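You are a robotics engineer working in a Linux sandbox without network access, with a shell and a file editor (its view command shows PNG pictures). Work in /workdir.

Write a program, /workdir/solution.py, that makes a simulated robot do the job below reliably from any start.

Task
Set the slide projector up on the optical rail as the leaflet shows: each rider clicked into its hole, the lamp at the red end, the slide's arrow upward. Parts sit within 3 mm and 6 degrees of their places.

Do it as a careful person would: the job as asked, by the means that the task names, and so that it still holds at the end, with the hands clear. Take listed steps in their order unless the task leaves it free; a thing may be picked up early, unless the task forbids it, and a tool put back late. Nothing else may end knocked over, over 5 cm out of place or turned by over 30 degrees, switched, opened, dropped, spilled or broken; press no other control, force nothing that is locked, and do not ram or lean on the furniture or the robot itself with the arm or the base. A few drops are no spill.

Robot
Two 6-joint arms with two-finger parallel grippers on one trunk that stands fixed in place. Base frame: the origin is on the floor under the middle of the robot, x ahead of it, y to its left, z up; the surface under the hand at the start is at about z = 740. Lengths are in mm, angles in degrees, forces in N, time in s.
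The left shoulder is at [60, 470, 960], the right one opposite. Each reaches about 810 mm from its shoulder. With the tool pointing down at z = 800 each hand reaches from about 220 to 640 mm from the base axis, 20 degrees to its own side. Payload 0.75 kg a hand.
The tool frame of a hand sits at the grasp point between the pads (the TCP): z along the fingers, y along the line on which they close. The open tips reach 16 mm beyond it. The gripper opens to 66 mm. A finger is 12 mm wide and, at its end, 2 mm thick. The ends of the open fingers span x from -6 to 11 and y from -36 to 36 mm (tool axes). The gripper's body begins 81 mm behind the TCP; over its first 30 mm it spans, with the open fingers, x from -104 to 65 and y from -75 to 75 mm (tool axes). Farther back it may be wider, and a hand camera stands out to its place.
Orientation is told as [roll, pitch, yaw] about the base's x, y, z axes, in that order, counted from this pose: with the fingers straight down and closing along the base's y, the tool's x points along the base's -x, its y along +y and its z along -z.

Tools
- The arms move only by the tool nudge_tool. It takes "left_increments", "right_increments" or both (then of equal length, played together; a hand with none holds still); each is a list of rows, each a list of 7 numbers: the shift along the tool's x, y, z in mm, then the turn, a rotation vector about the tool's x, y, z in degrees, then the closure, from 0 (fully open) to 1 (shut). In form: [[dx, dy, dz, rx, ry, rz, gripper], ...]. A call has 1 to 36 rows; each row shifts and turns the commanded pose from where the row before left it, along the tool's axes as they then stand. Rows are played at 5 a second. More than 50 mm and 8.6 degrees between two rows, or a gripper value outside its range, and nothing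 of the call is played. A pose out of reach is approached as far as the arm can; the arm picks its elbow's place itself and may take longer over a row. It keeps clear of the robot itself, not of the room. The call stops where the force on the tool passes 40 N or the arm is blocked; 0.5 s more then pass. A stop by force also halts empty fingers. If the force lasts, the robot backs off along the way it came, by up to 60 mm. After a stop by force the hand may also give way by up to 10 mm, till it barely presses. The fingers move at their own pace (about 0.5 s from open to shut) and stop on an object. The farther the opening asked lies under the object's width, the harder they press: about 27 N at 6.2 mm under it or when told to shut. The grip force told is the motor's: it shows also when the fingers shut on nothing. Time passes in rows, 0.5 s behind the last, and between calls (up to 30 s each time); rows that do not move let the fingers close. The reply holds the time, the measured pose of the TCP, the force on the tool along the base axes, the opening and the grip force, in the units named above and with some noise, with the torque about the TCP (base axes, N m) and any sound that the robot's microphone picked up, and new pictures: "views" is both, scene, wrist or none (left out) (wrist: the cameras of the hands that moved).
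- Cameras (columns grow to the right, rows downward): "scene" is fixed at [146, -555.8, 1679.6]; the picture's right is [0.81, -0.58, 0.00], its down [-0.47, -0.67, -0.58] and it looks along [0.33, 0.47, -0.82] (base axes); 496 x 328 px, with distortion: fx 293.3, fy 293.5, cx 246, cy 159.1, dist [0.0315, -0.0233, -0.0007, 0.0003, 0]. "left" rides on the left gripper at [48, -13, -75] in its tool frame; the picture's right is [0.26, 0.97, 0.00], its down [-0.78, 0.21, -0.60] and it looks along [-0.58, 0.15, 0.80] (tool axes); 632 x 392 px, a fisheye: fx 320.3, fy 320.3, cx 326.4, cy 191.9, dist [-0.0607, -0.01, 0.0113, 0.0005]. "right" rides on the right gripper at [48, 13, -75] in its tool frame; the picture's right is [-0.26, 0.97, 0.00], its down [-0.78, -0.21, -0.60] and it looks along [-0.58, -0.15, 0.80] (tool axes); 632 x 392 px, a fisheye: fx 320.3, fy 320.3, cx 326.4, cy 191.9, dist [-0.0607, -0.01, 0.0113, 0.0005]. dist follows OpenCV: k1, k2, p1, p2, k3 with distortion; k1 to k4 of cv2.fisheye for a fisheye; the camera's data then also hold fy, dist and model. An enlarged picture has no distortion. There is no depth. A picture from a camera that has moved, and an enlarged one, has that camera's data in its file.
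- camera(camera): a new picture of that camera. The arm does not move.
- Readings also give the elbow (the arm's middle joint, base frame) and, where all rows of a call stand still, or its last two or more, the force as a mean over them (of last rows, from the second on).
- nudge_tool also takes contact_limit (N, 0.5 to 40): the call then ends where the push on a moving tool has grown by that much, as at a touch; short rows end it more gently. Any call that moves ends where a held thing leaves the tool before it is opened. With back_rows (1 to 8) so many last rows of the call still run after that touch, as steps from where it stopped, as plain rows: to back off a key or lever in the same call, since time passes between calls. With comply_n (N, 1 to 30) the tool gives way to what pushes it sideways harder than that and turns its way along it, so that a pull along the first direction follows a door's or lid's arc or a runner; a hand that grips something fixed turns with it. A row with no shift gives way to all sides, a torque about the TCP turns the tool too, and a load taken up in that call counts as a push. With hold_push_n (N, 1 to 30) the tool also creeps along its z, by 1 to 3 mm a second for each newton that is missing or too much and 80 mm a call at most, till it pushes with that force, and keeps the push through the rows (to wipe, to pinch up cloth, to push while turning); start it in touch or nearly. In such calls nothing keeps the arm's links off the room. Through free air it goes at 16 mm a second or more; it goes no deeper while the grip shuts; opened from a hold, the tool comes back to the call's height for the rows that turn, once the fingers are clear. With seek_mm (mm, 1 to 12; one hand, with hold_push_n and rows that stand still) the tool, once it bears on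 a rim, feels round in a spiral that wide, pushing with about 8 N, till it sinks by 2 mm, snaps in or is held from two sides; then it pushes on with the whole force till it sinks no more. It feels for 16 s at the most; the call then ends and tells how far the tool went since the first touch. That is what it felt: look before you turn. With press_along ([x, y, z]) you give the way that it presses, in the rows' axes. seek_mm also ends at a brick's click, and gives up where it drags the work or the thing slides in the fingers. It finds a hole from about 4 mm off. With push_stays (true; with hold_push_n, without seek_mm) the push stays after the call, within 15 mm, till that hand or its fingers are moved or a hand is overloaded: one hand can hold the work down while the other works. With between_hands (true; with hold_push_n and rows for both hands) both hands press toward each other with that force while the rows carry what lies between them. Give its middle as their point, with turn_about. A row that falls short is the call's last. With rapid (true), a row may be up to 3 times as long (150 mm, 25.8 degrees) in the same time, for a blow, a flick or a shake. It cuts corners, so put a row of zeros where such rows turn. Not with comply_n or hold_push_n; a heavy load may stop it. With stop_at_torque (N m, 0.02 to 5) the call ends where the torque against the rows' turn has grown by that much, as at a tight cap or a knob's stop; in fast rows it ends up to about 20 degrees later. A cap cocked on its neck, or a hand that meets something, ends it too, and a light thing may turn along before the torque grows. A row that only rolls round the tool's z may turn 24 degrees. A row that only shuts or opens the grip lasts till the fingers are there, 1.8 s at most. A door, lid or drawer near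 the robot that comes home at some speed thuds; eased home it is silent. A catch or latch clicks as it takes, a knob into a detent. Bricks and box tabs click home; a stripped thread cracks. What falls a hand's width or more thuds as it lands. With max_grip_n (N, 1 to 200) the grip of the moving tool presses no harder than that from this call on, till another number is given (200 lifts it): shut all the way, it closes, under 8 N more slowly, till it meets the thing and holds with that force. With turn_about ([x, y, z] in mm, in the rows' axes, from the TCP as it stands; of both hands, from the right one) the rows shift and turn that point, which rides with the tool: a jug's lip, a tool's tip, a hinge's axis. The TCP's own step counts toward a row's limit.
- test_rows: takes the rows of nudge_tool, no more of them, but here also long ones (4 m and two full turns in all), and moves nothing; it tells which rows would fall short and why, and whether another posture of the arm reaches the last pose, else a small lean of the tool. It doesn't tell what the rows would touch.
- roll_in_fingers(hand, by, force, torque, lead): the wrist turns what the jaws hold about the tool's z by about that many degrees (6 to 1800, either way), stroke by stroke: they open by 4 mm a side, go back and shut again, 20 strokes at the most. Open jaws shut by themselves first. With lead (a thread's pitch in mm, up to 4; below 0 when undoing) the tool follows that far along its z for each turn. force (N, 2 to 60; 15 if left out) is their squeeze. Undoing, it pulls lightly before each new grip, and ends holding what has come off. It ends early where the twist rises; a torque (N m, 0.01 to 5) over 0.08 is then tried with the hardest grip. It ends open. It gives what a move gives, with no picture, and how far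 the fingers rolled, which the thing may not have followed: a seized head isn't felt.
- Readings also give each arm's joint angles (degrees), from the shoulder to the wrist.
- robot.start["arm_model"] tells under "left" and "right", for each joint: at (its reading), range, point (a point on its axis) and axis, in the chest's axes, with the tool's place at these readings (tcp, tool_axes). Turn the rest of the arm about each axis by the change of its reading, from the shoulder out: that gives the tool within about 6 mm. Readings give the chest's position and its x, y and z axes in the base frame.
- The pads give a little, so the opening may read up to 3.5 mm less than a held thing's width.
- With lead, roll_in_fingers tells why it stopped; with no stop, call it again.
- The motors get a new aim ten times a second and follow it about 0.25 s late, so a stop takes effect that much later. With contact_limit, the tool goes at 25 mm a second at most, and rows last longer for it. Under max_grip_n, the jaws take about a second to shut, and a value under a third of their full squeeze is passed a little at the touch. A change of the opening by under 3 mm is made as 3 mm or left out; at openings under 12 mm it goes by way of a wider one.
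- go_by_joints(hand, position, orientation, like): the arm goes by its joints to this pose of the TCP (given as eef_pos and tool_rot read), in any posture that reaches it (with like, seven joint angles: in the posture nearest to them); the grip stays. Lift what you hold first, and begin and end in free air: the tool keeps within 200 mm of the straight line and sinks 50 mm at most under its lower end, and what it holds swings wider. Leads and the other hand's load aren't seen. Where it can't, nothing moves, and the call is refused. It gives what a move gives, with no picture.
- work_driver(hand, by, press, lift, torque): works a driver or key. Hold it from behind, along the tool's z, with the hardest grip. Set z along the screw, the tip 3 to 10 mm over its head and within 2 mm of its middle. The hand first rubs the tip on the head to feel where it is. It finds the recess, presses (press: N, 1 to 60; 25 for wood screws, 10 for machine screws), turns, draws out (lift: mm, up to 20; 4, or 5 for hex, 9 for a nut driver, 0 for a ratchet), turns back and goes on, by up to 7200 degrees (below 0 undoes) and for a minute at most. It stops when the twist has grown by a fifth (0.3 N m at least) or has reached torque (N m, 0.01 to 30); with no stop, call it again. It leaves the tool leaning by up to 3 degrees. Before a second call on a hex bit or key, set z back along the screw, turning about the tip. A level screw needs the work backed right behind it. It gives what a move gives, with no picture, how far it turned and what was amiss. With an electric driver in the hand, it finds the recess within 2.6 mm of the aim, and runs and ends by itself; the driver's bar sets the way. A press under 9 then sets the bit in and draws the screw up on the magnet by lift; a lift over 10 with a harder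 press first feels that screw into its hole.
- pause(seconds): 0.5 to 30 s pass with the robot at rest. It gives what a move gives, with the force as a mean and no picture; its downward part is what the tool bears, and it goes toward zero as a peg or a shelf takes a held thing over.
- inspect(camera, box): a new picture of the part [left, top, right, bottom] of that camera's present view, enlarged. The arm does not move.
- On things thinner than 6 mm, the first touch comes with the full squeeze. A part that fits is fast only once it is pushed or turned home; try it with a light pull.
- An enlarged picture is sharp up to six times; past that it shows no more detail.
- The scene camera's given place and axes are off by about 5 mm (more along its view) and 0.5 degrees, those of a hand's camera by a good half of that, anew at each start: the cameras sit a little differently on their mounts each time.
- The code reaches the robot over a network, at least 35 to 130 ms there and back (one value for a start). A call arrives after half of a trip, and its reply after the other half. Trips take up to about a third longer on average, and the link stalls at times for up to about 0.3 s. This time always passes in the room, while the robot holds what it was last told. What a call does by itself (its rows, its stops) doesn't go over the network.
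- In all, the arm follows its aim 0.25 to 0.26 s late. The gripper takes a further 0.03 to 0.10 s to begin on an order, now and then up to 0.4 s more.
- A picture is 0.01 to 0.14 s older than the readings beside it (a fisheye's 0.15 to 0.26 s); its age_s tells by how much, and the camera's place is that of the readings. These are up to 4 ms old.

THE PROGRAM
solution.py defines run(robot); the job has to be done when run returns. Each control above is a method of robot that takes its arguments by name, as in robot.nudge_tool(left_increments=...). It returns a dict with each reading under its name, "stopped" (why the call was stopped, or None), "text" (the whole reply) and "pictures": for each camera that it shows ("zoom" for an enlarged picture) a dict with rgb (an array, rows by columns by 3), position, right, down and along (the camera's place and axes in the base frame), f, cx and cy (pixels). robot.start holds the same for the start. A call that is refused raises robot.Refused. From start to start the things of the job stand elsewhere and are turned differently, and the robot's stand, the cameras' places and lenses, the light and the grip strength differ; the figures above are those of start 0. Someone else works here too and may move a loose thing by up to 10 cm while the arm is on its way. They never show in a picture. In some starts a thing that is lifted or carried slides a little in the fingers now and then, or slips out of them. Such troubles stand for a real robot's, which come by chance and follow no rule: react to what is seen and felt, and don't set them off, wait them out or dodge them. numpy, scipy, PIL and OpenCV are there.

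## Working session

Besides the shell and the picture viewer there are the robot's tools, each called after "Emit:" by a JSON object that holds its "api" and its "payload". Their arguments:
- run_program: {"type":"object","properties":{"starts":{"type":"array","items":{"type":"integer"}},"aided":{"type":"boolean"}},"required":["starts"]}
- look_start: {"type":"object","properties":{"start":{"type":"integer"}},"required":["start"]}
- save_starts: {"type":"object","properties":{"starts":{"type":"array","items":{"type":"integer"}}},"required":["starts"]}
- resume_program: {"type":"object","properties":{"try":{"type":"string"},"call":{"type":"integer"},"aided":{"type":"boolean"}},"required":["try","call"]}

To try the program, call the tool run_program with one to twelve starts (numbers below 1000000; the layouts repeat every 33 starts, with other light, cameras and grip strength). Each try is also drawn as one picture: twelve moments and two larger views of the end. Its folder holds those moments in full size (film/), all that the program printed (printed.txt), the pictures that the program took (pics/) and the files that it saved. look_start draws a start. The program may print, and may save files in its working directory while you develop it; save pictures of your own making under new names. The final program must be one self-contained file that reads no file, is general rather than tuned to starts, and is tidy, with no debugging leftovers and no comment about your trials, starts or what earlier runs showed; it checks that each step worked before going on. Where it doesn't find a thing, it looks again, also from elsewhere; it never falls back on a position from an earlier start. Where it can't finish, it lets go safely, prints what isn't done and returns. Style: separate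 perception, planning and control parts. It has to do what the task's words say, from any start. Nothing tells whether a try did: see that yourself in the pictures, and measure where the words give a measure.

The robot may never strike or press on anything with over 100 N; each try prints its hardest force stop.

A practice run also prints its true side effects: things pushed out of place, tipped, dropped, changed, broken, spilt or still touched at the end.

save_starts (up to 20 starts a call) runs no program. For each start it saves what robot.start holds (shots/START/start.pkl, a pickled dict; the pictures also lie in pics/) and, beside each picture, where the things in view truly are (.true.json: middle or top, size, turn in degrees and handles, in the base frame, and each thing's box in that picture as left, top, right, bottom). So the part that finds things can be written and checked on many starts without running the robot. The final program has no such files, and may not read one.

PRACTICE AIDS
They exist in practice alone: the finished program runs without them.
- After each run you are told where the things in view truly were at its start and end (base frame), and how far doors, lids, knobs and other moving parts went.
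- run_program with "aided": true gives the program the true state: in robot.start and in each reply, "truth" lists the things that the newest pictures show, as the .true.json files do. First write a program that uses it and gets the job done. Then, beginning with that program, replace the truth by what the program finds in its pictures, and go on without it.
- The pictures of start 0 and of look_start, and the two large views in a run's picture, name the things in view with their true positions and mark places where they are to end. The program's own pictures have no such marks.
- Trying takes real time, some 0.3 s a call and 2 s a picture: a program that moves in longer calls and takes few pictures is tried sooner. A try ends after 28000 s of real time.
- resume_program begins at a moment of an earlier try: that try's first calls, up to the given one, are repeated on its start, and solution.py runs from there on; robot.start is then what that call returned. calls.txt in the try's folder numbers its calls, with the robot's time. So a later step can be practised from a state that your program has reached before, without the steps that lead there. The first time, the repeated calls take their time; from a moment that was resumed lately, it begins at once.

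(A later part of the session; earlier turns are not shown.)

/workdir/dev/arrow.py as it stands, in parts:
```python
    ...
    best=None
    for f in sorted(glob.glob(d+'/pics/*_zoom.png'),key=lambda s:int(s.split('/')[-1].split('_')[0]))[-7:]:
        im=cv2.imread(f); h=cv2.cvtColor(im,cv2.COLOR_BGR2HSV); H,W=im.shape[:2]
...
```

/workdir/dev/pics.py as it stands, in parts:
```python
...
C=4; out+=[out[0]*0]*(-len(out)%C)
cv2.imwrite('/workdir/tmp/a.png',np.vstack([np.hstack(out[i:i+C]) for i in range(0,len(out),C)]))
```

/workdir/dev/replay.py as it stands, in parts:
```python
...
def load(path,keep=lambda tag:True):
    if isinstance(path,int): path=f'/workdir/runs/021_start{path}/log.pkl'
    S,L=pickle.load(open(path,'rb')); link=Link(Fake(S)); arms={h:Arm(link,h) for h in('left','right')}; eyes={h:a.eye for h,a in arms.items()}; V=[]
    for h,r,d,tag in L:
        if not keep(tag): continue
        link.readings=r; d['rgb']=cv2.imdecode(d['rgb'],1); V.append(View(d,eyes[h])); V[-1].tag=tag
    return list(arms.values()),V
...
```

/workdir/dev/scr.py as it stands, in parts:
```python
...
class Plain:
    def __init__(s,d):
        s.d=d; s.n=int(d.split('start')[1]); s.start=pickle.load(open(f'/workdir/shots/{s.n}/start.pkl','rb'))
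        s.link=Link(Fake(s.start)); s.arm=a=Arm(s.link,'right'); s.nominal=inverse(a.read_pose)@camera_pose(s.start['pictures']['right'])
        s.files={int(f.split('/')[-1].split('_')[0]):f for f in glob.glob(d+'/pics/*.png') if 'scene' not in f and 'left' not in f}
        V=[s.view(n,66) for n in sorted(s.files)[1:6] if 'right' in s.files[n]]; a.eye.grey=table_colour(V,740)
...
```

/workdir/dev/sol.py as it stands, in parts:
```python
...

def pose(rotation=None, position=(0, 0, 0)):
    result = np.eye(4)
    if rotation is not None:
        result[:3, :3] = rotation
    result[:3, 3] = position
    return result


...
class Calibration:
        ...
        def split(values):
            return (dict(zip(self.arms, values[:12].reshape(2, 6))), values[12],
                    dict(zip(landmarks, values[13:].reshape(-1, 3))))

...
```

View /workdir/tmp/arrow0.png

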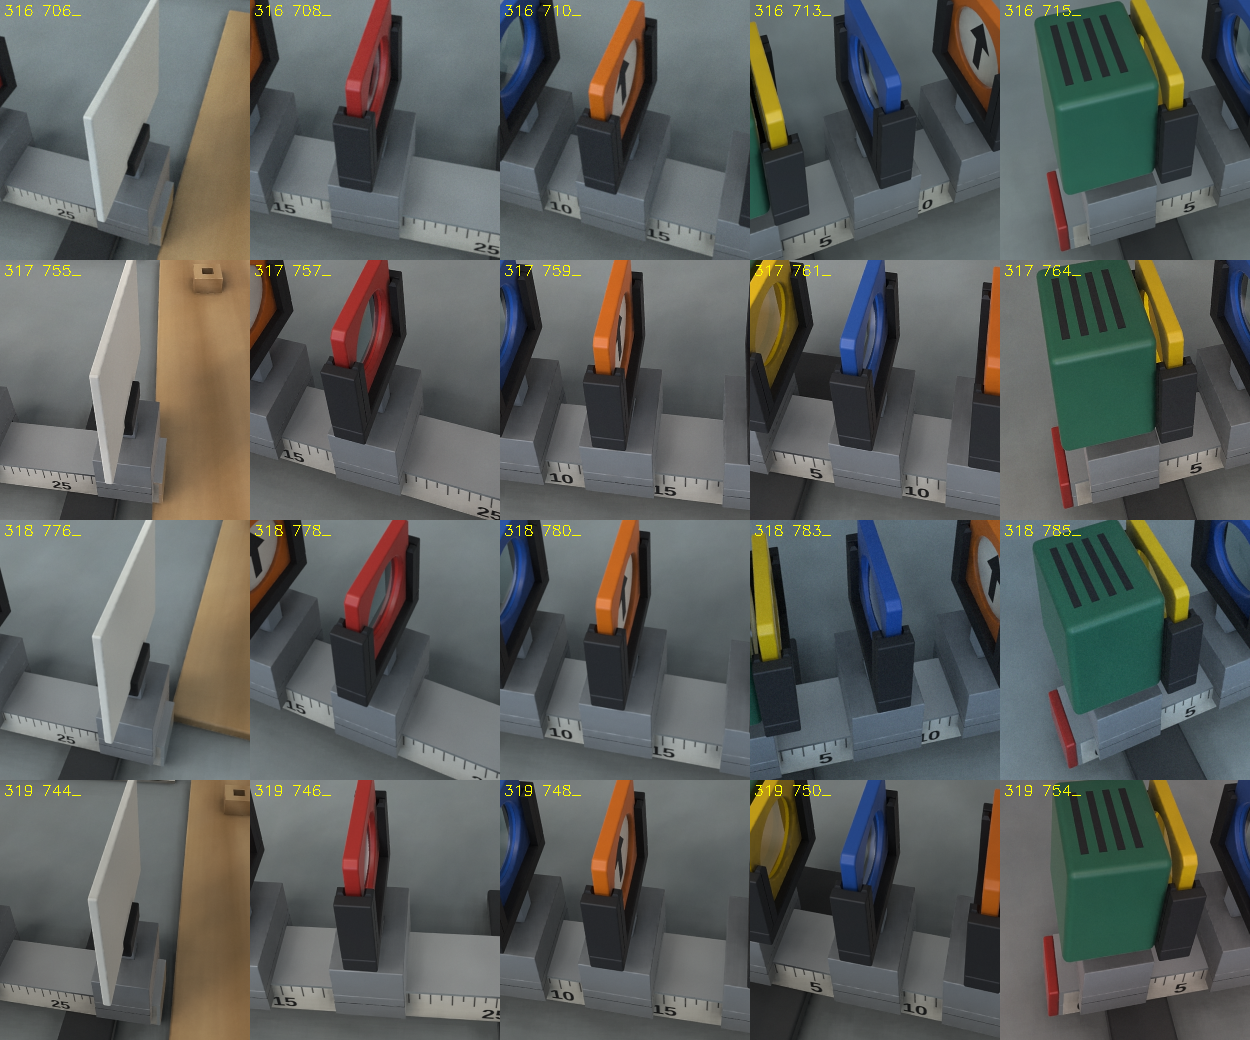

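View /workdir/tmp/arrow1.png

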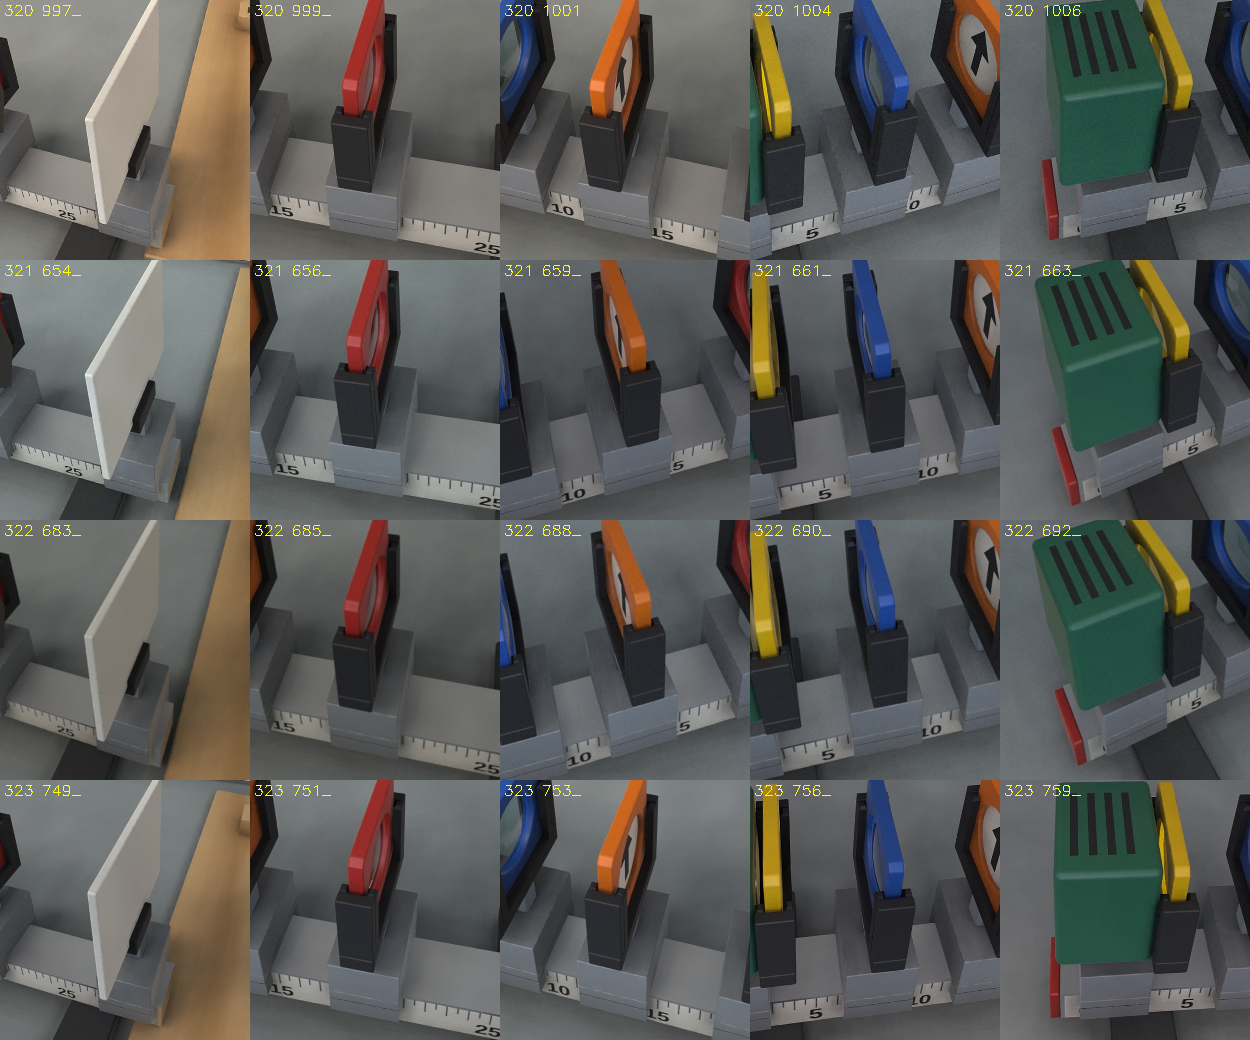

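View /workdir/tmp/arrow2.png

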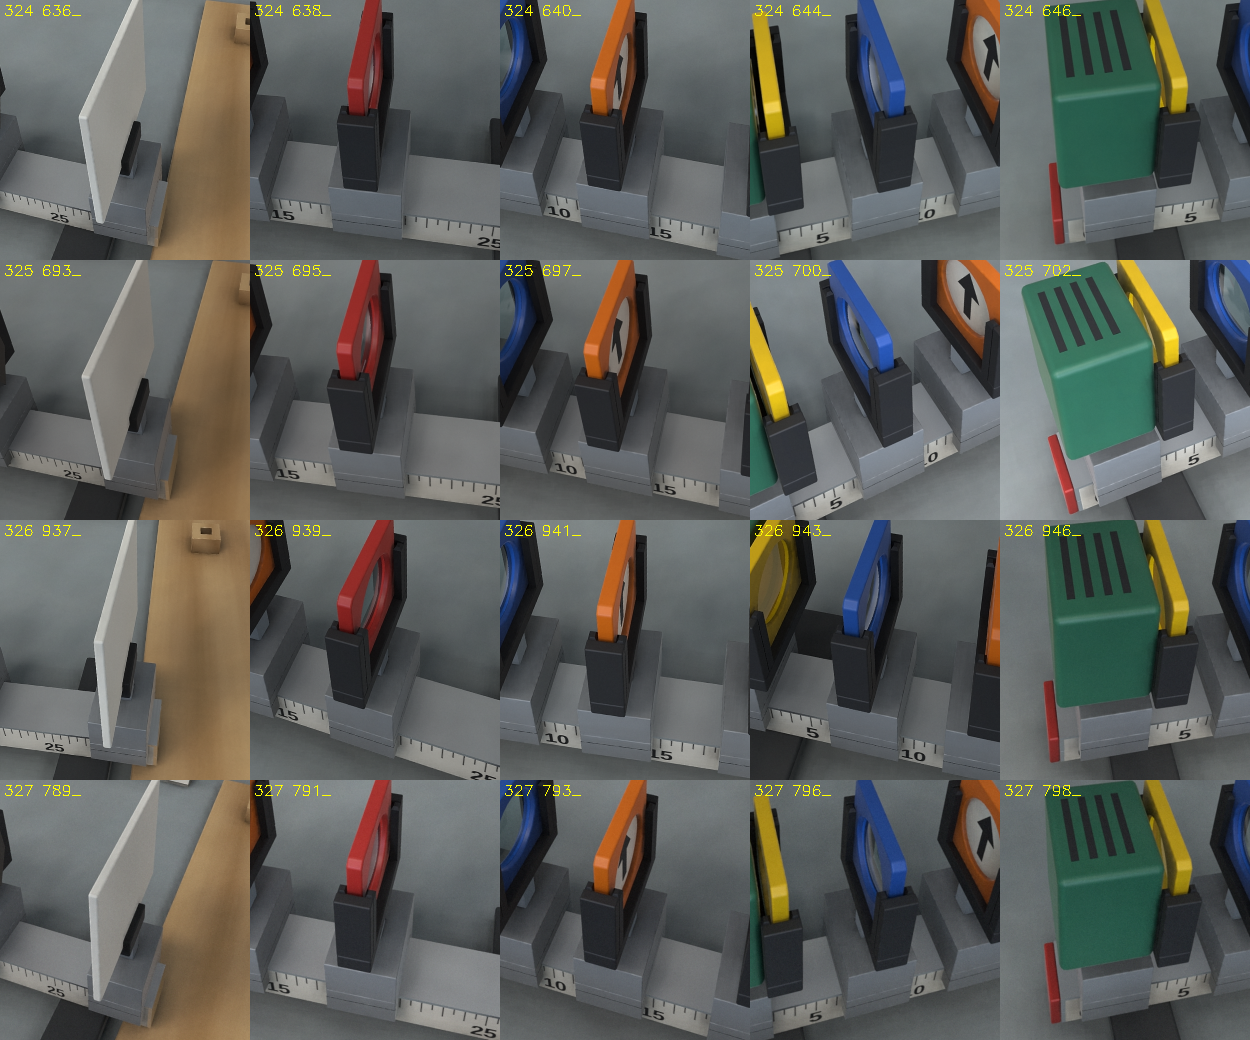

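View /workdir/runs/051_start326/film.png

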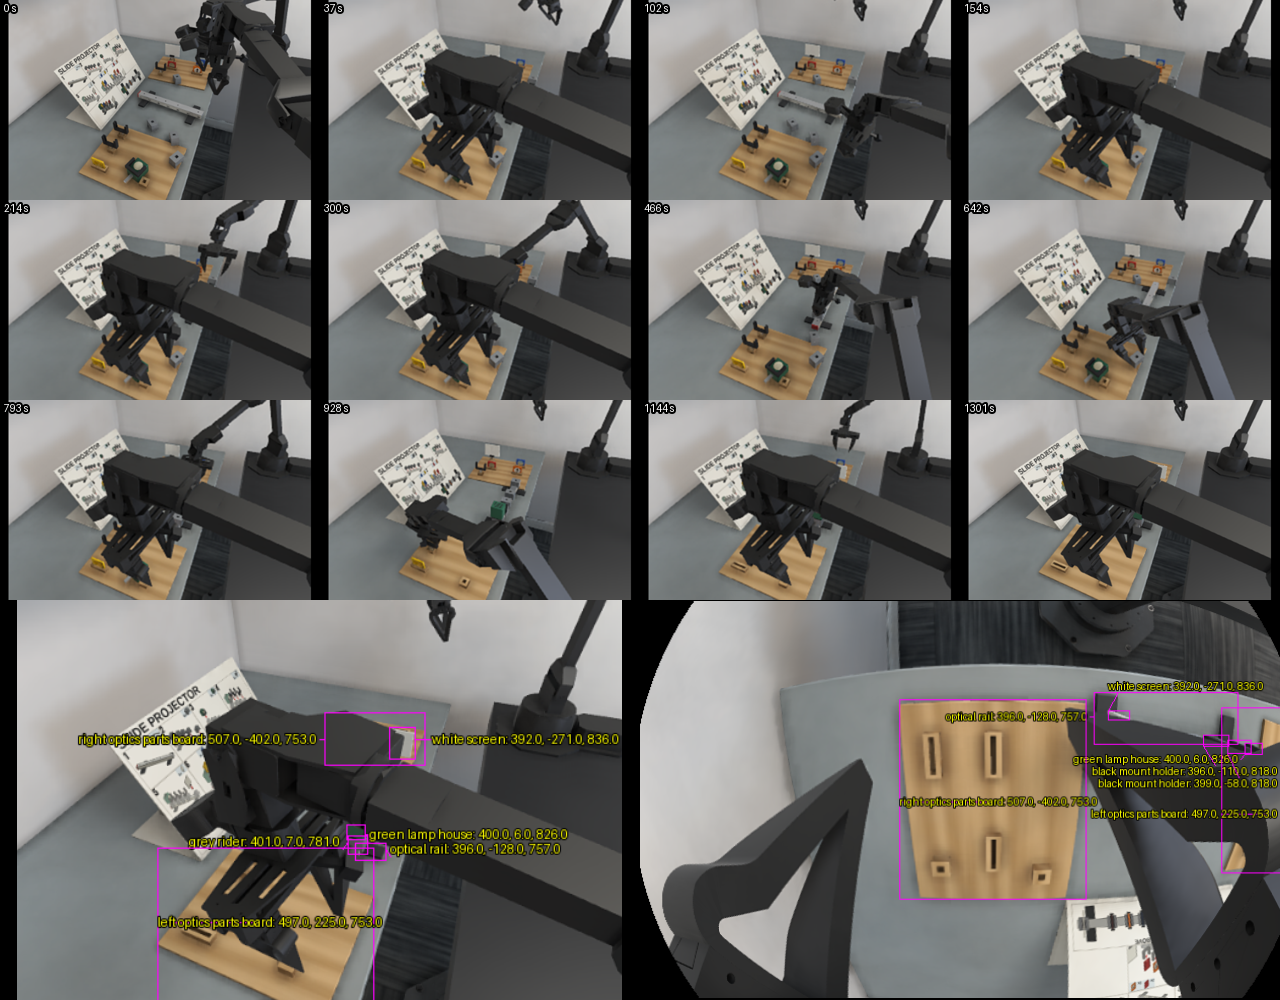

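```bash
cd /workdir; cat > dev/arrow2.py <<'E'
"""The last pictures that show most of the slide's face, cropped round the slide, turned upright."""
import sys,glob,json,cv2,numpy as np
spots={'317':[394,-55,847],'319':[351,-77,847],'323':[395,-13,847],'326':[396,-110,847]}
if len(sys.argv)>2: spots=eval(sys.argv[2])
rows=[]
for s,p in spots.items():
    d=glob.glob(f'/workdir/runs/{sys.argv[1]}_start{s}')[0]
    fs=sorted(glob.glob(d+'/pics/*_zoom.png'),key=lambda s:int(s.split('/')[-1].split('_')[0]))[-14:]
    c2=[]
    for f in fs:
        c=json.load(open(f[:-3]+'json')); im=cv2.imread(f); H,W=im.shape[:2]
        v=np.array(p)-c['position']; z=v@c['along']
        F=c.get('f',c.get('fx'))
        u=np.array([F*(v@c['right'])/z+c['cx'],F*(v@c['down'])/z+c['cy']])
        if z>0 and 10<u[0]<W-10 and 10<u[1]<H-10:
            up=np.array([c['right'][2],c['down'][2]])
            M=cv2.getRotationMatrix2D(tuple(u),np.degrees(np.arctan2(up[0],-up[1])),300/(F*90/z)); M[:,2]+=np.array([150,150])-u
            t=cv2.warpAffine(im,M,(300,300),flags=cv2.INTER_CUBIC); cv2.putText(t,s+' '+f.split('/')[-1][:4],(3,15),0,.5,(0,255,255))
            c2.append((abs(v[1])/np.linalg.norm(v),t))
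    c2.sort(key=lambda e:-e[0]); r=[t for _,t in c2[:4]]
    r+=[np.zeros((300,300,3),np.uint8)]*(4-len(r)); rows.append(np.hstack(r))
cv2.imwrite('/workdir/tmp/a.png',np.vstack(rows))
E
python3 dev/arrow2.py 051
```

```text
(no output)
```

View /workdir/tmp/a.png

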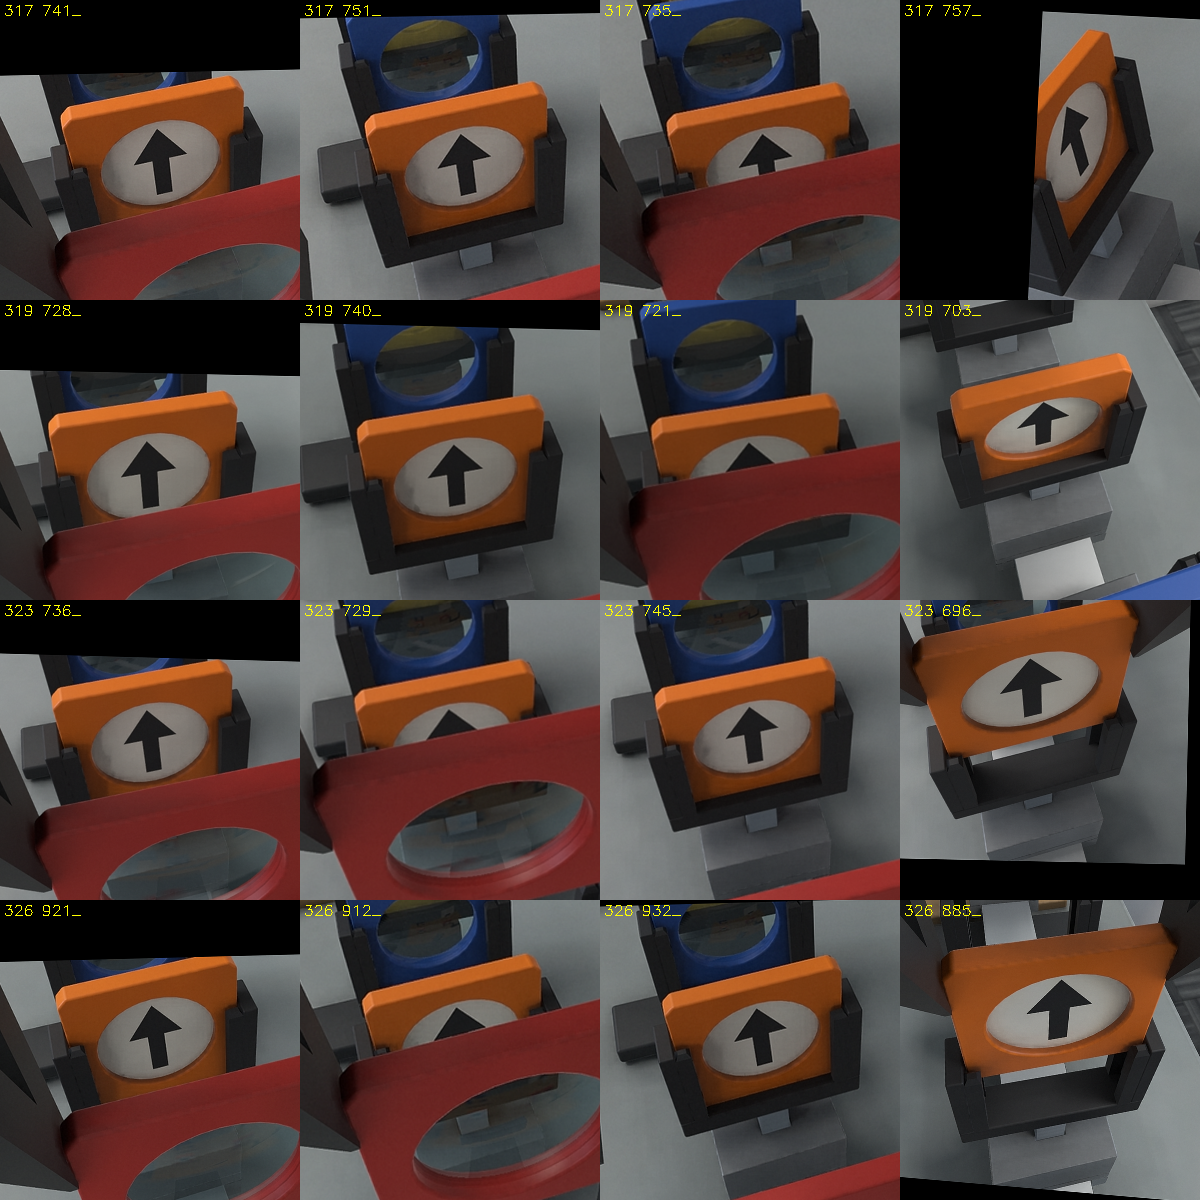

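```bash
cd /workdir; ls runs/051_start320; head -c 1500 runs/051_start320/calls.txt; echo; for s in 317 320 323 326; do echo == $s; grep -n -i "stopp\|left the tool\|thud\|click\|snap" runs/051_start$s/calls.txt | cut -c1-220 | head -40; done
```

```text
calls.txt
film
film.png
pics
printed.txt
solution.py
1 1.2 s go_by_joints
2 2.0 s go_by_joints
3 5.1 s nudge_tool
4 6.7 s nudge_tool
5 6.7 s camera
6 8.3 s nudge_tool
7 8.3 s camera
8 9.9 s nudge_tool
9 9.9 s camera
10 11.5 s nudge_tool
11 11.6 s camera
12 13.1 s nudge_tool
13 13.2 s camera
14 14.8 s nudge_tool
15 14.9 s camera
16 19.0 s nudge_tool
17 19.1 s camera
18 21.7 s nudge_tool
19 21.8 s camera
20 24.8 s nudge_tool
21 24.9 s camera
22 28.7 s nudge_tool
23 29.9 s nudge_tool
24 29.9 s camera
25 31.5 s nudge_tool
26 31.5 s camera
27 33.1 s nudge_tool
28 33.1 s camera
29 34.7 s nudge_tool
30 34.7 s camera
31 36.3 s nudge_tool
32 36.4 s camera
33 37.9 s nudge_tool
34 38.0 s camera
35 41.1 s nudge_tool
36 41.2 s camera
37 43.8 s nudge_tool
38 43.9 s camera
39 46.5 s nudge_tool
40 46.6 s camera
41 58.3 s nudge_tool
42 58.4 s inspect
43 62.3 s nudge_tool
44 62.3 s inspect
45 64.9 s nudge_tool
46 65.0 s inspect
47 68.4 s nudge_tool
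48 68.4 s inspect
49 71.0 s nudge_tool
50 71.1 s inspect
51 74.1 s nudge_tool
52 74.2 s inspect
53 76.7 s nudge_tool
54 76.8 s inspect
55 80.1 s nudge_tool
56 84.5 s nudge_tool
57 84.5 s inspect
58 88.1 s nudge_tool
59 88.2 s inspect
60 91.8 s nudge_tool
61 91.8 s inspect
62 94.9 s nudge_tool
63 95.0 s inspect
64 98.9 s nudge_tool
65 99.0 s inspect
66 103.7 s nudge_tool
67 103.8 s inspect
68 106.8 s nudge_tool
69 106.9 s inspect
70 109.3 s nudge_tool
71 109.3 s inspect
72 114.0 s nudge_tool
73 114.0 s inspect
74 118.0 s nudge_tool
75 122.4 s nudge_tool
76 122.4 s inspect
77 125.6 s nudge_tool
78 125.7
== 317
== 320
== 323
== 326
```

```bash
cd /workdir; cat src/80_hand.py
```

```text
class Handler:
    """Picks parts up and puts them down, steering by the camera of the same hand."""

    def __init__(self, mover):
        self.mover, self.scene = mover, mover.scene

    def sight(self, arm, part, *spreads):
        """Measures a part's pose from close by, trying each spread in turn."""
        scene = self.scene
        view = arm.eye.glance() if part is scene.rail else arm.eye.study(part.corners, 15)
        others = scene.neighbours(part.middle, part) + part.stands
        for deviations in spreads:
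            fit = view.match(part.kind.shape, part.frame, deviations, others)
            if fit.support > LIKELY if part is scene.rail else belief(view, part.kind, fit, others) > PLAUSIBLE:
                frame = heed_arrow(view, part.kind, fit.frame)
                step, part.frame = step_between(part.frame, frame), frame
                if length(step[:3]) > 18 or length(step[3:]) > 10:
                    raise Trouble(f"the {part.kind.name} has shifted")
                return
        scene.lose(part)
        raise Trouble(f"the {part.kind.name} is not where it was")

    def grip(self, hold):
        """Goes to a part and closes the fingers on it."""
        arm, part = hold.arm, hold.part
        part.failed_holds.append(hold)
        self.mover.move(arm, part.frame @ hold.grasp @ shift(z=-STAND_OFF - 10), opening_for(hold.width))
        self.sight(arm, part, [6, 6, 6, 2, 2, 2.5], [14, 14, 14, 8, 8, 8])
        arm.travel([part.frame @ hold.grasp @ shift(z=-STAND_OFF + 5)], 12, rest=1)
        tight = opening_for(hold.width) - hold.width < 12
        if tight:
            self.sight(arm, part, [1.5, 1.5, 1.5, 1, 1, 1])
        for back in (30, 22, 14, 7, 0, 0, 0) if tight else (27, 14, 5, 0, 0, 0):
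            target = apply(part.frame @ hold.grasp, PAD - back * EZ)
            arm.inch(PAD, target, (1, 1, 0.7))
            if back == 0 and (length(apply(arm.pose, PAD) - target) < 2 or arm.touches):
                break
        hold.grasp = inverse(part.frame) @ arm.pose
        arm.set_fingers(0)
        if not -4 < arm.opening - hold.width < 2.5 or arm.opening < 1.2:
            self.release(arm, hold.width)
            raise Trouble(f"the fingers did not close right on the {part.kind.name}")
        part.failed_holds.pop()

    def pick(self, hold):
        arm, part = hold.arm, hold.part
        self.grip(hold)
        self.scene.empty_stands += part.stands
        rise = part.kind.entry + 8 if part.seat else 26
        self.mover.hold, part.seat = hold, None
        self.shift_load(apply(arm.pose, self.tip), np.linspace(0, rise, 4)[1:], rest=1)
        self.weigh_up(arm.eye.study(self.load_corners(), 8))

    @property
    def tip(self):
        """The middle of the held part's foot, in the tool frame."""
        hold = self.mover.hold
        return (inverse(hold.grasp) @ hold.foot)[:3, 3]

    def height_over(self, point):
        return apply(self.mover.hold.arm.pose, self.tip)[2] - point[2]

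    def load_corners(self):
        hold = self.mover.hold
        hold.part.frame = hold.arm.pose @ inverse(hold.grasp)
        return hold.part.corners

    def shift_load(self, base, heights, rest=0):
        """Takes the held part's foot to these heights over a point, one after the other."""
        for index, height in enumerate(heights, 1):
            self.mover.hold.arm.inch(self.tip, base + height * EZ, rest=rest * (index == len(heights)))

    def has_load(self):
        hold = self.mover.hold
        return hold is not None and hold.arm.opening > max(hold.width - 5, 1.2)

    def weigh_up(self, view):
        """Measures how the held part sits in the fingers."""
        hold = self.mover.hold
        arm, part, others = hold.arm, hold.part, self.scene.neighbours(hold.part.middle, hold.part)
        expected, pads = arm.pose @ inverse(hold.grasp), arm.pose @ shift(*PAD)
        score, frame = find_load(view, part.kind, expected, pads, hold.width, others)
        if score < PLAUSIBLE or not self.has_load():
            raise Trouble(f"the {part.kind.name} does not sit in the fingers as it should")
        part.frame, hold.grasp = frame, inverse(frame) @ arm.pose

    def release(self, arm, width):
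        self.mover.hold = None
        arm.set_fingers(opening_for(width))
        self.back_off(arm)

    @staticmethod
    def back_off(arm):
        arm.travel([arm.within_reach(arm.pose @ shift(z=-back)) for back in (15, 30, STAND_OFF + 10)], 16, rest=1)

    def set_down(self, frame):
        hold = self.mover.hold
        self.mover.move(hold.arm, shift(z=30) @ frame @ hold.grasp)
        self.weigh_up(hold.arm.eye.study(self.load_corners(), 8))
        hold.arm.travel([shift(z=18) @ frame @ hold.grasp], 12)
        self.lower(apply(frame, hold.part.kind.shape.corners)[..., 2].min())

    def lower(self, floor):
        """Lets the held part straight down to this height and lets go of it."""
        hold = self.mover.hold
        drop = self.load_corners()[:, 2].min() - floor
        base = apply(hold.arm.pose, self.tip) - drop * EZ
        for height in (min(drop, 10), 3, -2, -2, -2):
            self.shift_load(base, [height])
            if hold.arm.touches or self.height_over(base) < 0.5:
                break
        self.load_corners()
        self.release(hold.arm, hold.width)

    def haul(self, hold, frames):
        """Carries the rail along these poses, just clear of the table."""
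        arm, rail = hold.arm, hold.part
        planned = rail.frame
        self.grip(hold)
        grasps = [blend(inverse(planned) @ arm.pose, hold.grasp, share) for share in np.linspace(0, 1, len(frames))]
        try:
            arm.travel([shift(z=15) @ frame @ grasp for frame, grasp in zip(frames, grasps)], 14)
            for height in (6, -1):
                if not arm.touches:
                    arm.inch(PAD, np.r_[apply(arm.pose, PAD)[:2], apply(frames[-1] @ hold.grasp, PAD)[2] + height])
            arm.lean(0, PAD)
        finally:
            self.scene.place_rail(arm.pose @ inverse(hold.grasp))
            self.scene.lose(rail)
            self.release(arm, hold.width)


class Fitter(Handler):
    """Seats parts on the rail."""

    PROBES = 6

    def find_seat(self, view, seat, part, expected=None):
        """Measures a seat's pose with a part over it.

        The whole assembly is fitted; then, as pegs have some play, also the part that bears a slot alone.
        """
        scene, host = self.scene, self.scene.host(seat)
        deviations = [5, 5, 1.5, 0.4, 0.4, 1.5] if expected is None else [1.5, 1.5, 1, 0.4, 0.4, 0.6]
        fit = view.match(scene.assembly(seat.frame, scene.mounted(part)), scene.rail.frame @ seat.frame
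                         if expected is None else expected, deviations, [(part.kind.shape, part.frame)])
        if fit.count < 25 and expected is None:
            raise Trouble(f"the place of the {seat.name} is hidden")
        if fit.count > 25 and fit.support < (0.45 if expected is None else FAINT):
            scene.lose(scene.rail)
            raise Trouble("the rail is not where it was")
        scene.place_rail(fit.frame @ inverse(seat.frame))
        if host.kind in (LAMP, HOLDER):
            fit = view.match(scene.assembly(seat.frame, [host]), fit.frame, [1.2, 1.2, 1, 1, 1.5, 0.8],
                             scene.neighbours(fit.frame[:3, 3], host))
            if fit.count > 25 and fit.support < FAINT:
                scene.lose(scene.rail)
                raise Trouble(f"the {host.kind.name} is not where it was")
        return fit.frame

    def line_up(self, seat, expected=None):
        """Measures the held part and its seat in one picture. Gives the seat's pose."""
        hold = self.mover.hold
        corners, eye = self.load_corners(), hold.arm.eye
        view = eye.glance() if expected is None else eye.study([*corners, expected[:3, 3] - 20 * EZ], 20)
        self.weigh_up(view)
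        return self.find_seat(view, seat, hold.part, expected)

    def offer(self, goal, entry, slope):
        """Lowers the held part, steering all the way, till it is in the seat's mouth or bears on something.

        Gives the spot at which its foot came down.
        """
        arm, gap, drag = self.mover.hold.arm, self.height_over(goal) - entry, 1.5
        for _ in range(8):
            gap = 2.5 + 0.55 * (gap - 2.5)
            self.shift_load(goal + max(gap - 5, 0) * (slope - EZ), [entry + gap])
            spot = apply(arm.pose, self.tip)
            gap, drag = min(gap, spot[2] - goal[2] - entry), np.clip(arm.push, drag, 4)
            if arm.push > 7 and self.height_over(goal) > entry + 8:
                return spot
            if gap < 1 or gap < 7 and arm.touches or gap < 5 and length((spot - goal)[:2]) < 0.7:
                break
        for _ in range(4):
            self.shift_load(goal, [max(self.height_over(goal) - 4.5, entry - 5.5)])
            if not arm.touches:
                spot = apply(arm.pose, self.tip)
            if self.height_over(goal) < entry - 4 or arm.push > drag + 4:
                break
        for force in (9, 12):
            if entry - 4.5 < self.height_over(goal) < entry - 0.7:
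                arm.lean(force, self.tip)
        return spot

    def has_entered(self, goal, home):
        """Whether the held part is in its seat's mouth, rather than on the rim, beside it or swung aside."""
        arm, part = self.mover.hold.arm, self.mover.hold.part
        if self.height_over(goal) > part.kind.entry - 2.5 or length((apply(arm.pose, self.tip) - goal)[:2]) > 7:
            return False
        if part.kind is RIDER:
            return True
        self.weigh_up(arm.eye.study(self.load_corners(), 8))
        return angle_apart(home, part.frame) < 10

    @staticmethod
    def bear_down(arm, point, most, spot=None):
        """Pushes down with up to this force, till something clicks or gives no more. Tells how far it gave.

        Given a spot, the push also draws a little toward it.
        """
        heights, shortfall = [], 0
        for share in (0.45, 0.75, 1, 1, 1, 1):
            way = -EZ if spot is None else np.r_[np.clip((spot - apply(arm.pose, point))[:2] / 25, -0.2, 0.2), -1]
            arm.lean(share * most + shortfall, point, way)
            heights.append(apply(arm.pose, point)[2])
            missing = share * most - arm.push
            if arm.heard_click:
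                arm.lean(share * most + shortfall, point, way)
            if arm.heard_click or (len(heights) > 2 and missing < 3 and heights[-2] - heights[-1] < 0.3):
                break
            if len(heights) > 1 and heights[-2] - heights[-1] < 1:
                shortfall += np.clip(0.6 * missing, -4, 5)
        arm.lean(2, point)
        return heights[0] - apply(arm.pose, point)[2]

    def push_home(self, goal):
        """Slides the held part down its seat. Tells whether it is in so far that it must not be pulled out again."""
        arm, part = self.mover.hold.arm, self.mover.hold.part
        if part.kind is RIDER:
            give = 0 if arm.heard_click else self.bear_down(arm, self.tip, 29)
            return arm.heard_click or give > 1 or self.height_over(goal) < 6
        for _ in range(7):
            self.shift_load(goal, [max(self.height_over(goal) - 7, -1)])
            if self.height_over(goal) < 1 or arm.push > 8:
                break
        for force in (8, 10) if part.kind is FILTER else (8, 10, 12, 14):
            if force == 8 or self.height_over(goal) > 1.5:
                arm.lean(force, self.tip)
        arm.lean(2, self.tip)
        return self.height_over(goal) < (6 if part.kind is SCREEN else part.kind.entry - 7)

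    def hover(self, stop, place):
        """Holds the part still and square over its seat. Gives the seat's pose, measured anew."""
        hold = self.mover.hold
        for height in (HOVER + 3, HOVER):
            above = shift(z=hold.part.kind.entry) @ place @ shift(*height * stop.seat.slope)
            hold.arm.travel([above @ stop.twist @ hold.grasp], 10, rest=1)
            place = self.line_up(stop.seat, place)
            if angle_apart(place @ stop.twist, hold.part.frame) < 1.6:
                break
        return place

    def insert(self, stop):
        """Puts the held part into a seat, probing round its mouth if need be, and lets go of it."""
        scene, hold, seat, twist = self.scene, self.mover.hold, stop.seat, stop.twist
        arm, part, entry = hold.arm, hold.part, hold.part.kind.entry
        hold.foot, misses = inverse(twist), []
        self.mover.move(arm, shift(z=entry + HOVER + 16) @ stop.frame @ hold.grasp)
        place = self.line_up(seat)
        for _ in range(self.PROBES):
            place, arm.heard_click = self.hover(stop, place), False
            goal = apply(place, (*next_probe(misses), 0))
            x, y, _ = apply(inverse(place), self.offer(goal, entry, scene.rail.frame[:3, :3] @ seat.slope))
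            entered = self.has_entered(goal, place @ twist)
            if entered and self.push_home(goal):
                break
            misses.append((x, y) if part.kind is not RIDER else (x, np.nan) if entered else (np.nan, y))
            self.shift_load(apply(arm.pose, self.tip), [12, HOVER + 14])
        else:
            raise Trouble(f"the {seat.name} did not go in")
        if self.height_over(goal) < -5 and not arm.heard_click:
            scene.lose(scene.rail)
            raise Trouble(f"nothing held the {seat.name} up")
        part.seat, part.twist, part.gap, part.presses = seat, twist, self.height_over(goal), 0
        scene.settle(part)
        self.release(arm, hold.width)
        self.confirm(arm, part)

    def press(self, hold):
        """Presses a part home with the fingertips on its crown, harder each time. One that leans is drawn upright."""
        scene, arm, part = self.scene, hold.arm, hold.part
        tip = apply(inverse(part.twist @ hold.grasp), hold.pinch.point)
        part.presses += 1
        self.mover.move(arm, shift(z=50) @ part.frame @ hold.grasp)
        view = arm.eye.study(np.vstack([piece.corners for piece in scene.column(part.seat.station)]), 15)
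        fit, offset = find_column(view, scene, part.seat)
        if fit.support < PLAUSIBLE:
            scene.lose(scene.rail)
            raise Trouble(f"the {part.seat.name} is not where it was")
        crown = apply(offset @ part.frame @ hold.grasp, tip)
        arm.set_fingers(hold.width)
        arm.heard_click = False
        for gap in (32, 18, 8, 3, -1):
            arm.inch(tip, crown + gap * EZ)
        overhang = (fit.frame[:3, 2] - EZ) * (crown[2] - fit.frame[2, 3])
        force = {RIDER: 28, FILTER: 8}.get(part.kind, 24 if part.leans else 16) + 4 * part.presses
        self.bear_down(arm, tip, min(force, 34), crown - overhang - np.clip(overhang, -2, 2))
        self.back_off(arm)
        arm.set_fingers(FULL_OPENING)
        self.confirm(arm, part)

    def confirm(self, arm, part):
        """Checks by its click or in a picture that a part is in its seat, how far down, and if a rider is level."""
        scene, seat, twist = self.scene, part.seat, part.twist
        if part.kind is RIDER and arm.heard_click:
            part.clicked, part.gap = True, 0
        view = arm.eye.study([*part.corners, apply(scene.rail.frame @ seat.frame, -20 * EZ)], 30)
        place, gap = self.find_seat(view, seat, part), max(part.gap, 0)
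        others = [(scene.assembly(seat.frame, scene.mounted(part)), place)]
        fit = view.match(part.kind.shape, shift(z=gap / 2) @ place @ twist,
                         spread_at(twist, [1, 1, 3 + gap / 4, 2, 2, 2]), others)
        if not part.clicked and belief(view, part.kind, fit, others) > PLAUSIBLE:
            scene.put(part, scene.rail.frame @ seat.frame @ inverse(place) @ heed_arrow(view, part.kind, fit.frame))
        elif not part.clicked:
            scene.lose(part)
        if part.seat is not seat:
            raise Trouble(f"the {seat.name} is not in its seat")
        part.up = fit.frame[:3, 2] if part.kind is RIDER else EZ
```

```bash
cd /workdir; for s in 317 320 323 326; do cp -r runs/051_start$s keep/; done; cat dev/pics.py; ls keep/051_start320/pics/*.png | wc -l; cat > dev/sheet.py <<'E'
"""Contact sheet of a run's pictures between two numbers."""
import sys,glob,cv2,numpy as np
d,a,b=sys.argv[1],int(sys.argv[2]),int(sys.argv[3]); cols=int(sys.argv[4]) if len(sys.argv)>4 else 10
w=1500//cols; h=w*2//3
fs=sorted(glob.glob(d+'/pics/*.png'),key=lambda s:int(s.split('/')[-1].split('_')[0]))
ts=[]
for f in fs:
    n=int(f.split('/')[-1].split('_')[0])
    if a<=n<=b:
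        im=cv2.imread(f); s=min(w/im.shape[1],h/im.shape[0]); im=cv2.resize(im,None,fx=s,fy=s,interpolation=cv2.INTER_AREA)[:h,:w]
        t=np.zeros((h,w,3),np.uint8); t[:im.shape[0],:im.shape[1]]=im; cv2.putText(t,str(n),(2,12),0,.42,(0,255,255)); ts.append(t)
ts+=[np.zeros((h,w,3),np.uint8)]*(-len(ts)%cols)
cv2.imwrite('/workdir/tmp/a.png',np.vstack([np.hstack(ts[k:k+cols]) for k in range(0,len(ts),cols)])); print(len(ts))
E
python3 dev/sheet.py keep/051_start320 200 720 11
```

```text
import glob,json,cv2,numpy as np,sys
d=sys.argv[1]; out=[]
for n in sys.argv[2:]:
    im=cv2.imread(glob.glob(f'{d}/pics/{int(n):03d}_*.png')[0]);H,W=im.shape[:2]
    M=cv2.getRotationMatrix2D((W/2,H/2),0,(380 if W>1.3*H else 330)/max(H,W)); M[:,2]+=np.array([165,165])-[W/2,H/2]
    t=cv2.warpAffine(im,M,(330,330)); cv2.putText(t,str(n),(3,15),0,.5,(0,255,255)); out.append(t)
C=4; out+=[out[0]*0]*(-len(out)%C)
cv2.imwrite('/workdir/tmp/a.png',np.vstack([np.hstack(out[i:i+C]) for i in range(0,len(out),C)]))
181
88
```

View /workdir/tmp/a.png

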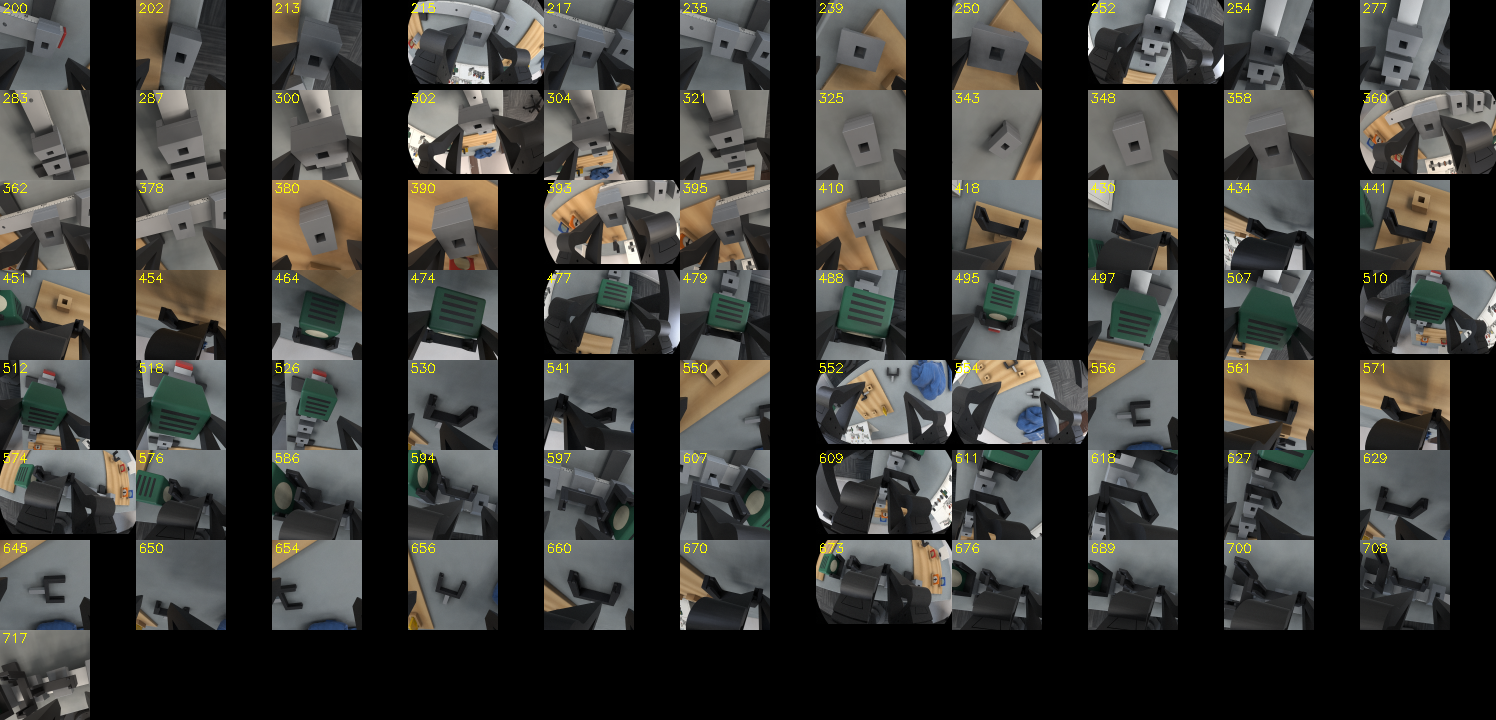

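```bash
cd /workdir; python3 dev/sheet.py keep/051_start317 75 560 12; cp tmp/a.png tmp/b.png; python3 dev/sheet.py keep/051_start323 75 745 12; cmp solution.py runs/051_start327/solution.py && echo same; grep -n -i "open(\|imwrite\|imread\|pickle\|truth\|debug\|dbg\|TODO\|trial\|start [0-9]\|run [0-9]\|environ" solution.py; grep -n "^import\|^from\|print(" solution.py; sed -n 1,40p solution.py; grep -n "^# ===" -A1 solution.py | grep -v "====\|^--"
```

```text
84
108
same
2:import contextlib
3:import copy
4:import itertools
5:from collections import Counter
6:from functools import cache, cached_property
8:import cv2
9:import numpy as np
10:from scipy.optimize import least_squares
11:from scipy.spatial.transform import Rotation
2394:                print(f"Trying again: {trouble}.")
2537:                print(f"Trying again: {trouble}.")
2561:        print("The projector is set up." if done else "Not done: " + ", ".join(builder.undone() or ["the last check"]))
"""Builds the slide projector on the optical rail with two soft arms."""
import contextlib
import copy
import itertools
from collections import Counter
from functools import cache, cached_property

import cv2
import numpy as np
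from scipy.optimize import least_squares
from scipy.spatial.transform import Rotation

# =============================================================================
# Geometry (mm and degrees; a pose is a 4 x 4 matrix)
# =============================================================================

EX, EY, EZ = np.eye(3)
DOWN = np.diag([-1.0, 1.0, -1.0])


def turn(vector):
    """Rotation matrix of a rotation vector."""
    return cv2.Rodrigues(np.radians(np.asarray(vector, float)))[0]


def turn_of(matrix):
    """Rotation vector of a rotation matrix or a pose."""
    return Rotation.from_matrix(matrix[:3, :3]).as_rotvec(degrees=True)


def pose(rotation=None, position=(0, 0, 0)):
    result = np.eye(4)
    if rotation is not None:
        result[:3, :3] = rotation
    result[:3, 3] = position
    return result


def shift(x=0.0, y=0.0, z=0.0):
    return pose(None, (x, y, z))
14-# Geometry (mm and degrees; a pose is a 4 x 4 matrix)
16-
186-# Shapes: the kit's parts as boxes, with sample points on their edges
188-
449-# Perception: pictures, and shapes fitted to their edges
451-
1118-# The scene: what is known about the parts, and where the leaflet wants them
1120-
1305-# Planning: grasps, routes, stops on the way, and the rail's place
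1307-
1656-# Control: moving the arms
1658-
2364-# The job
2366-
```

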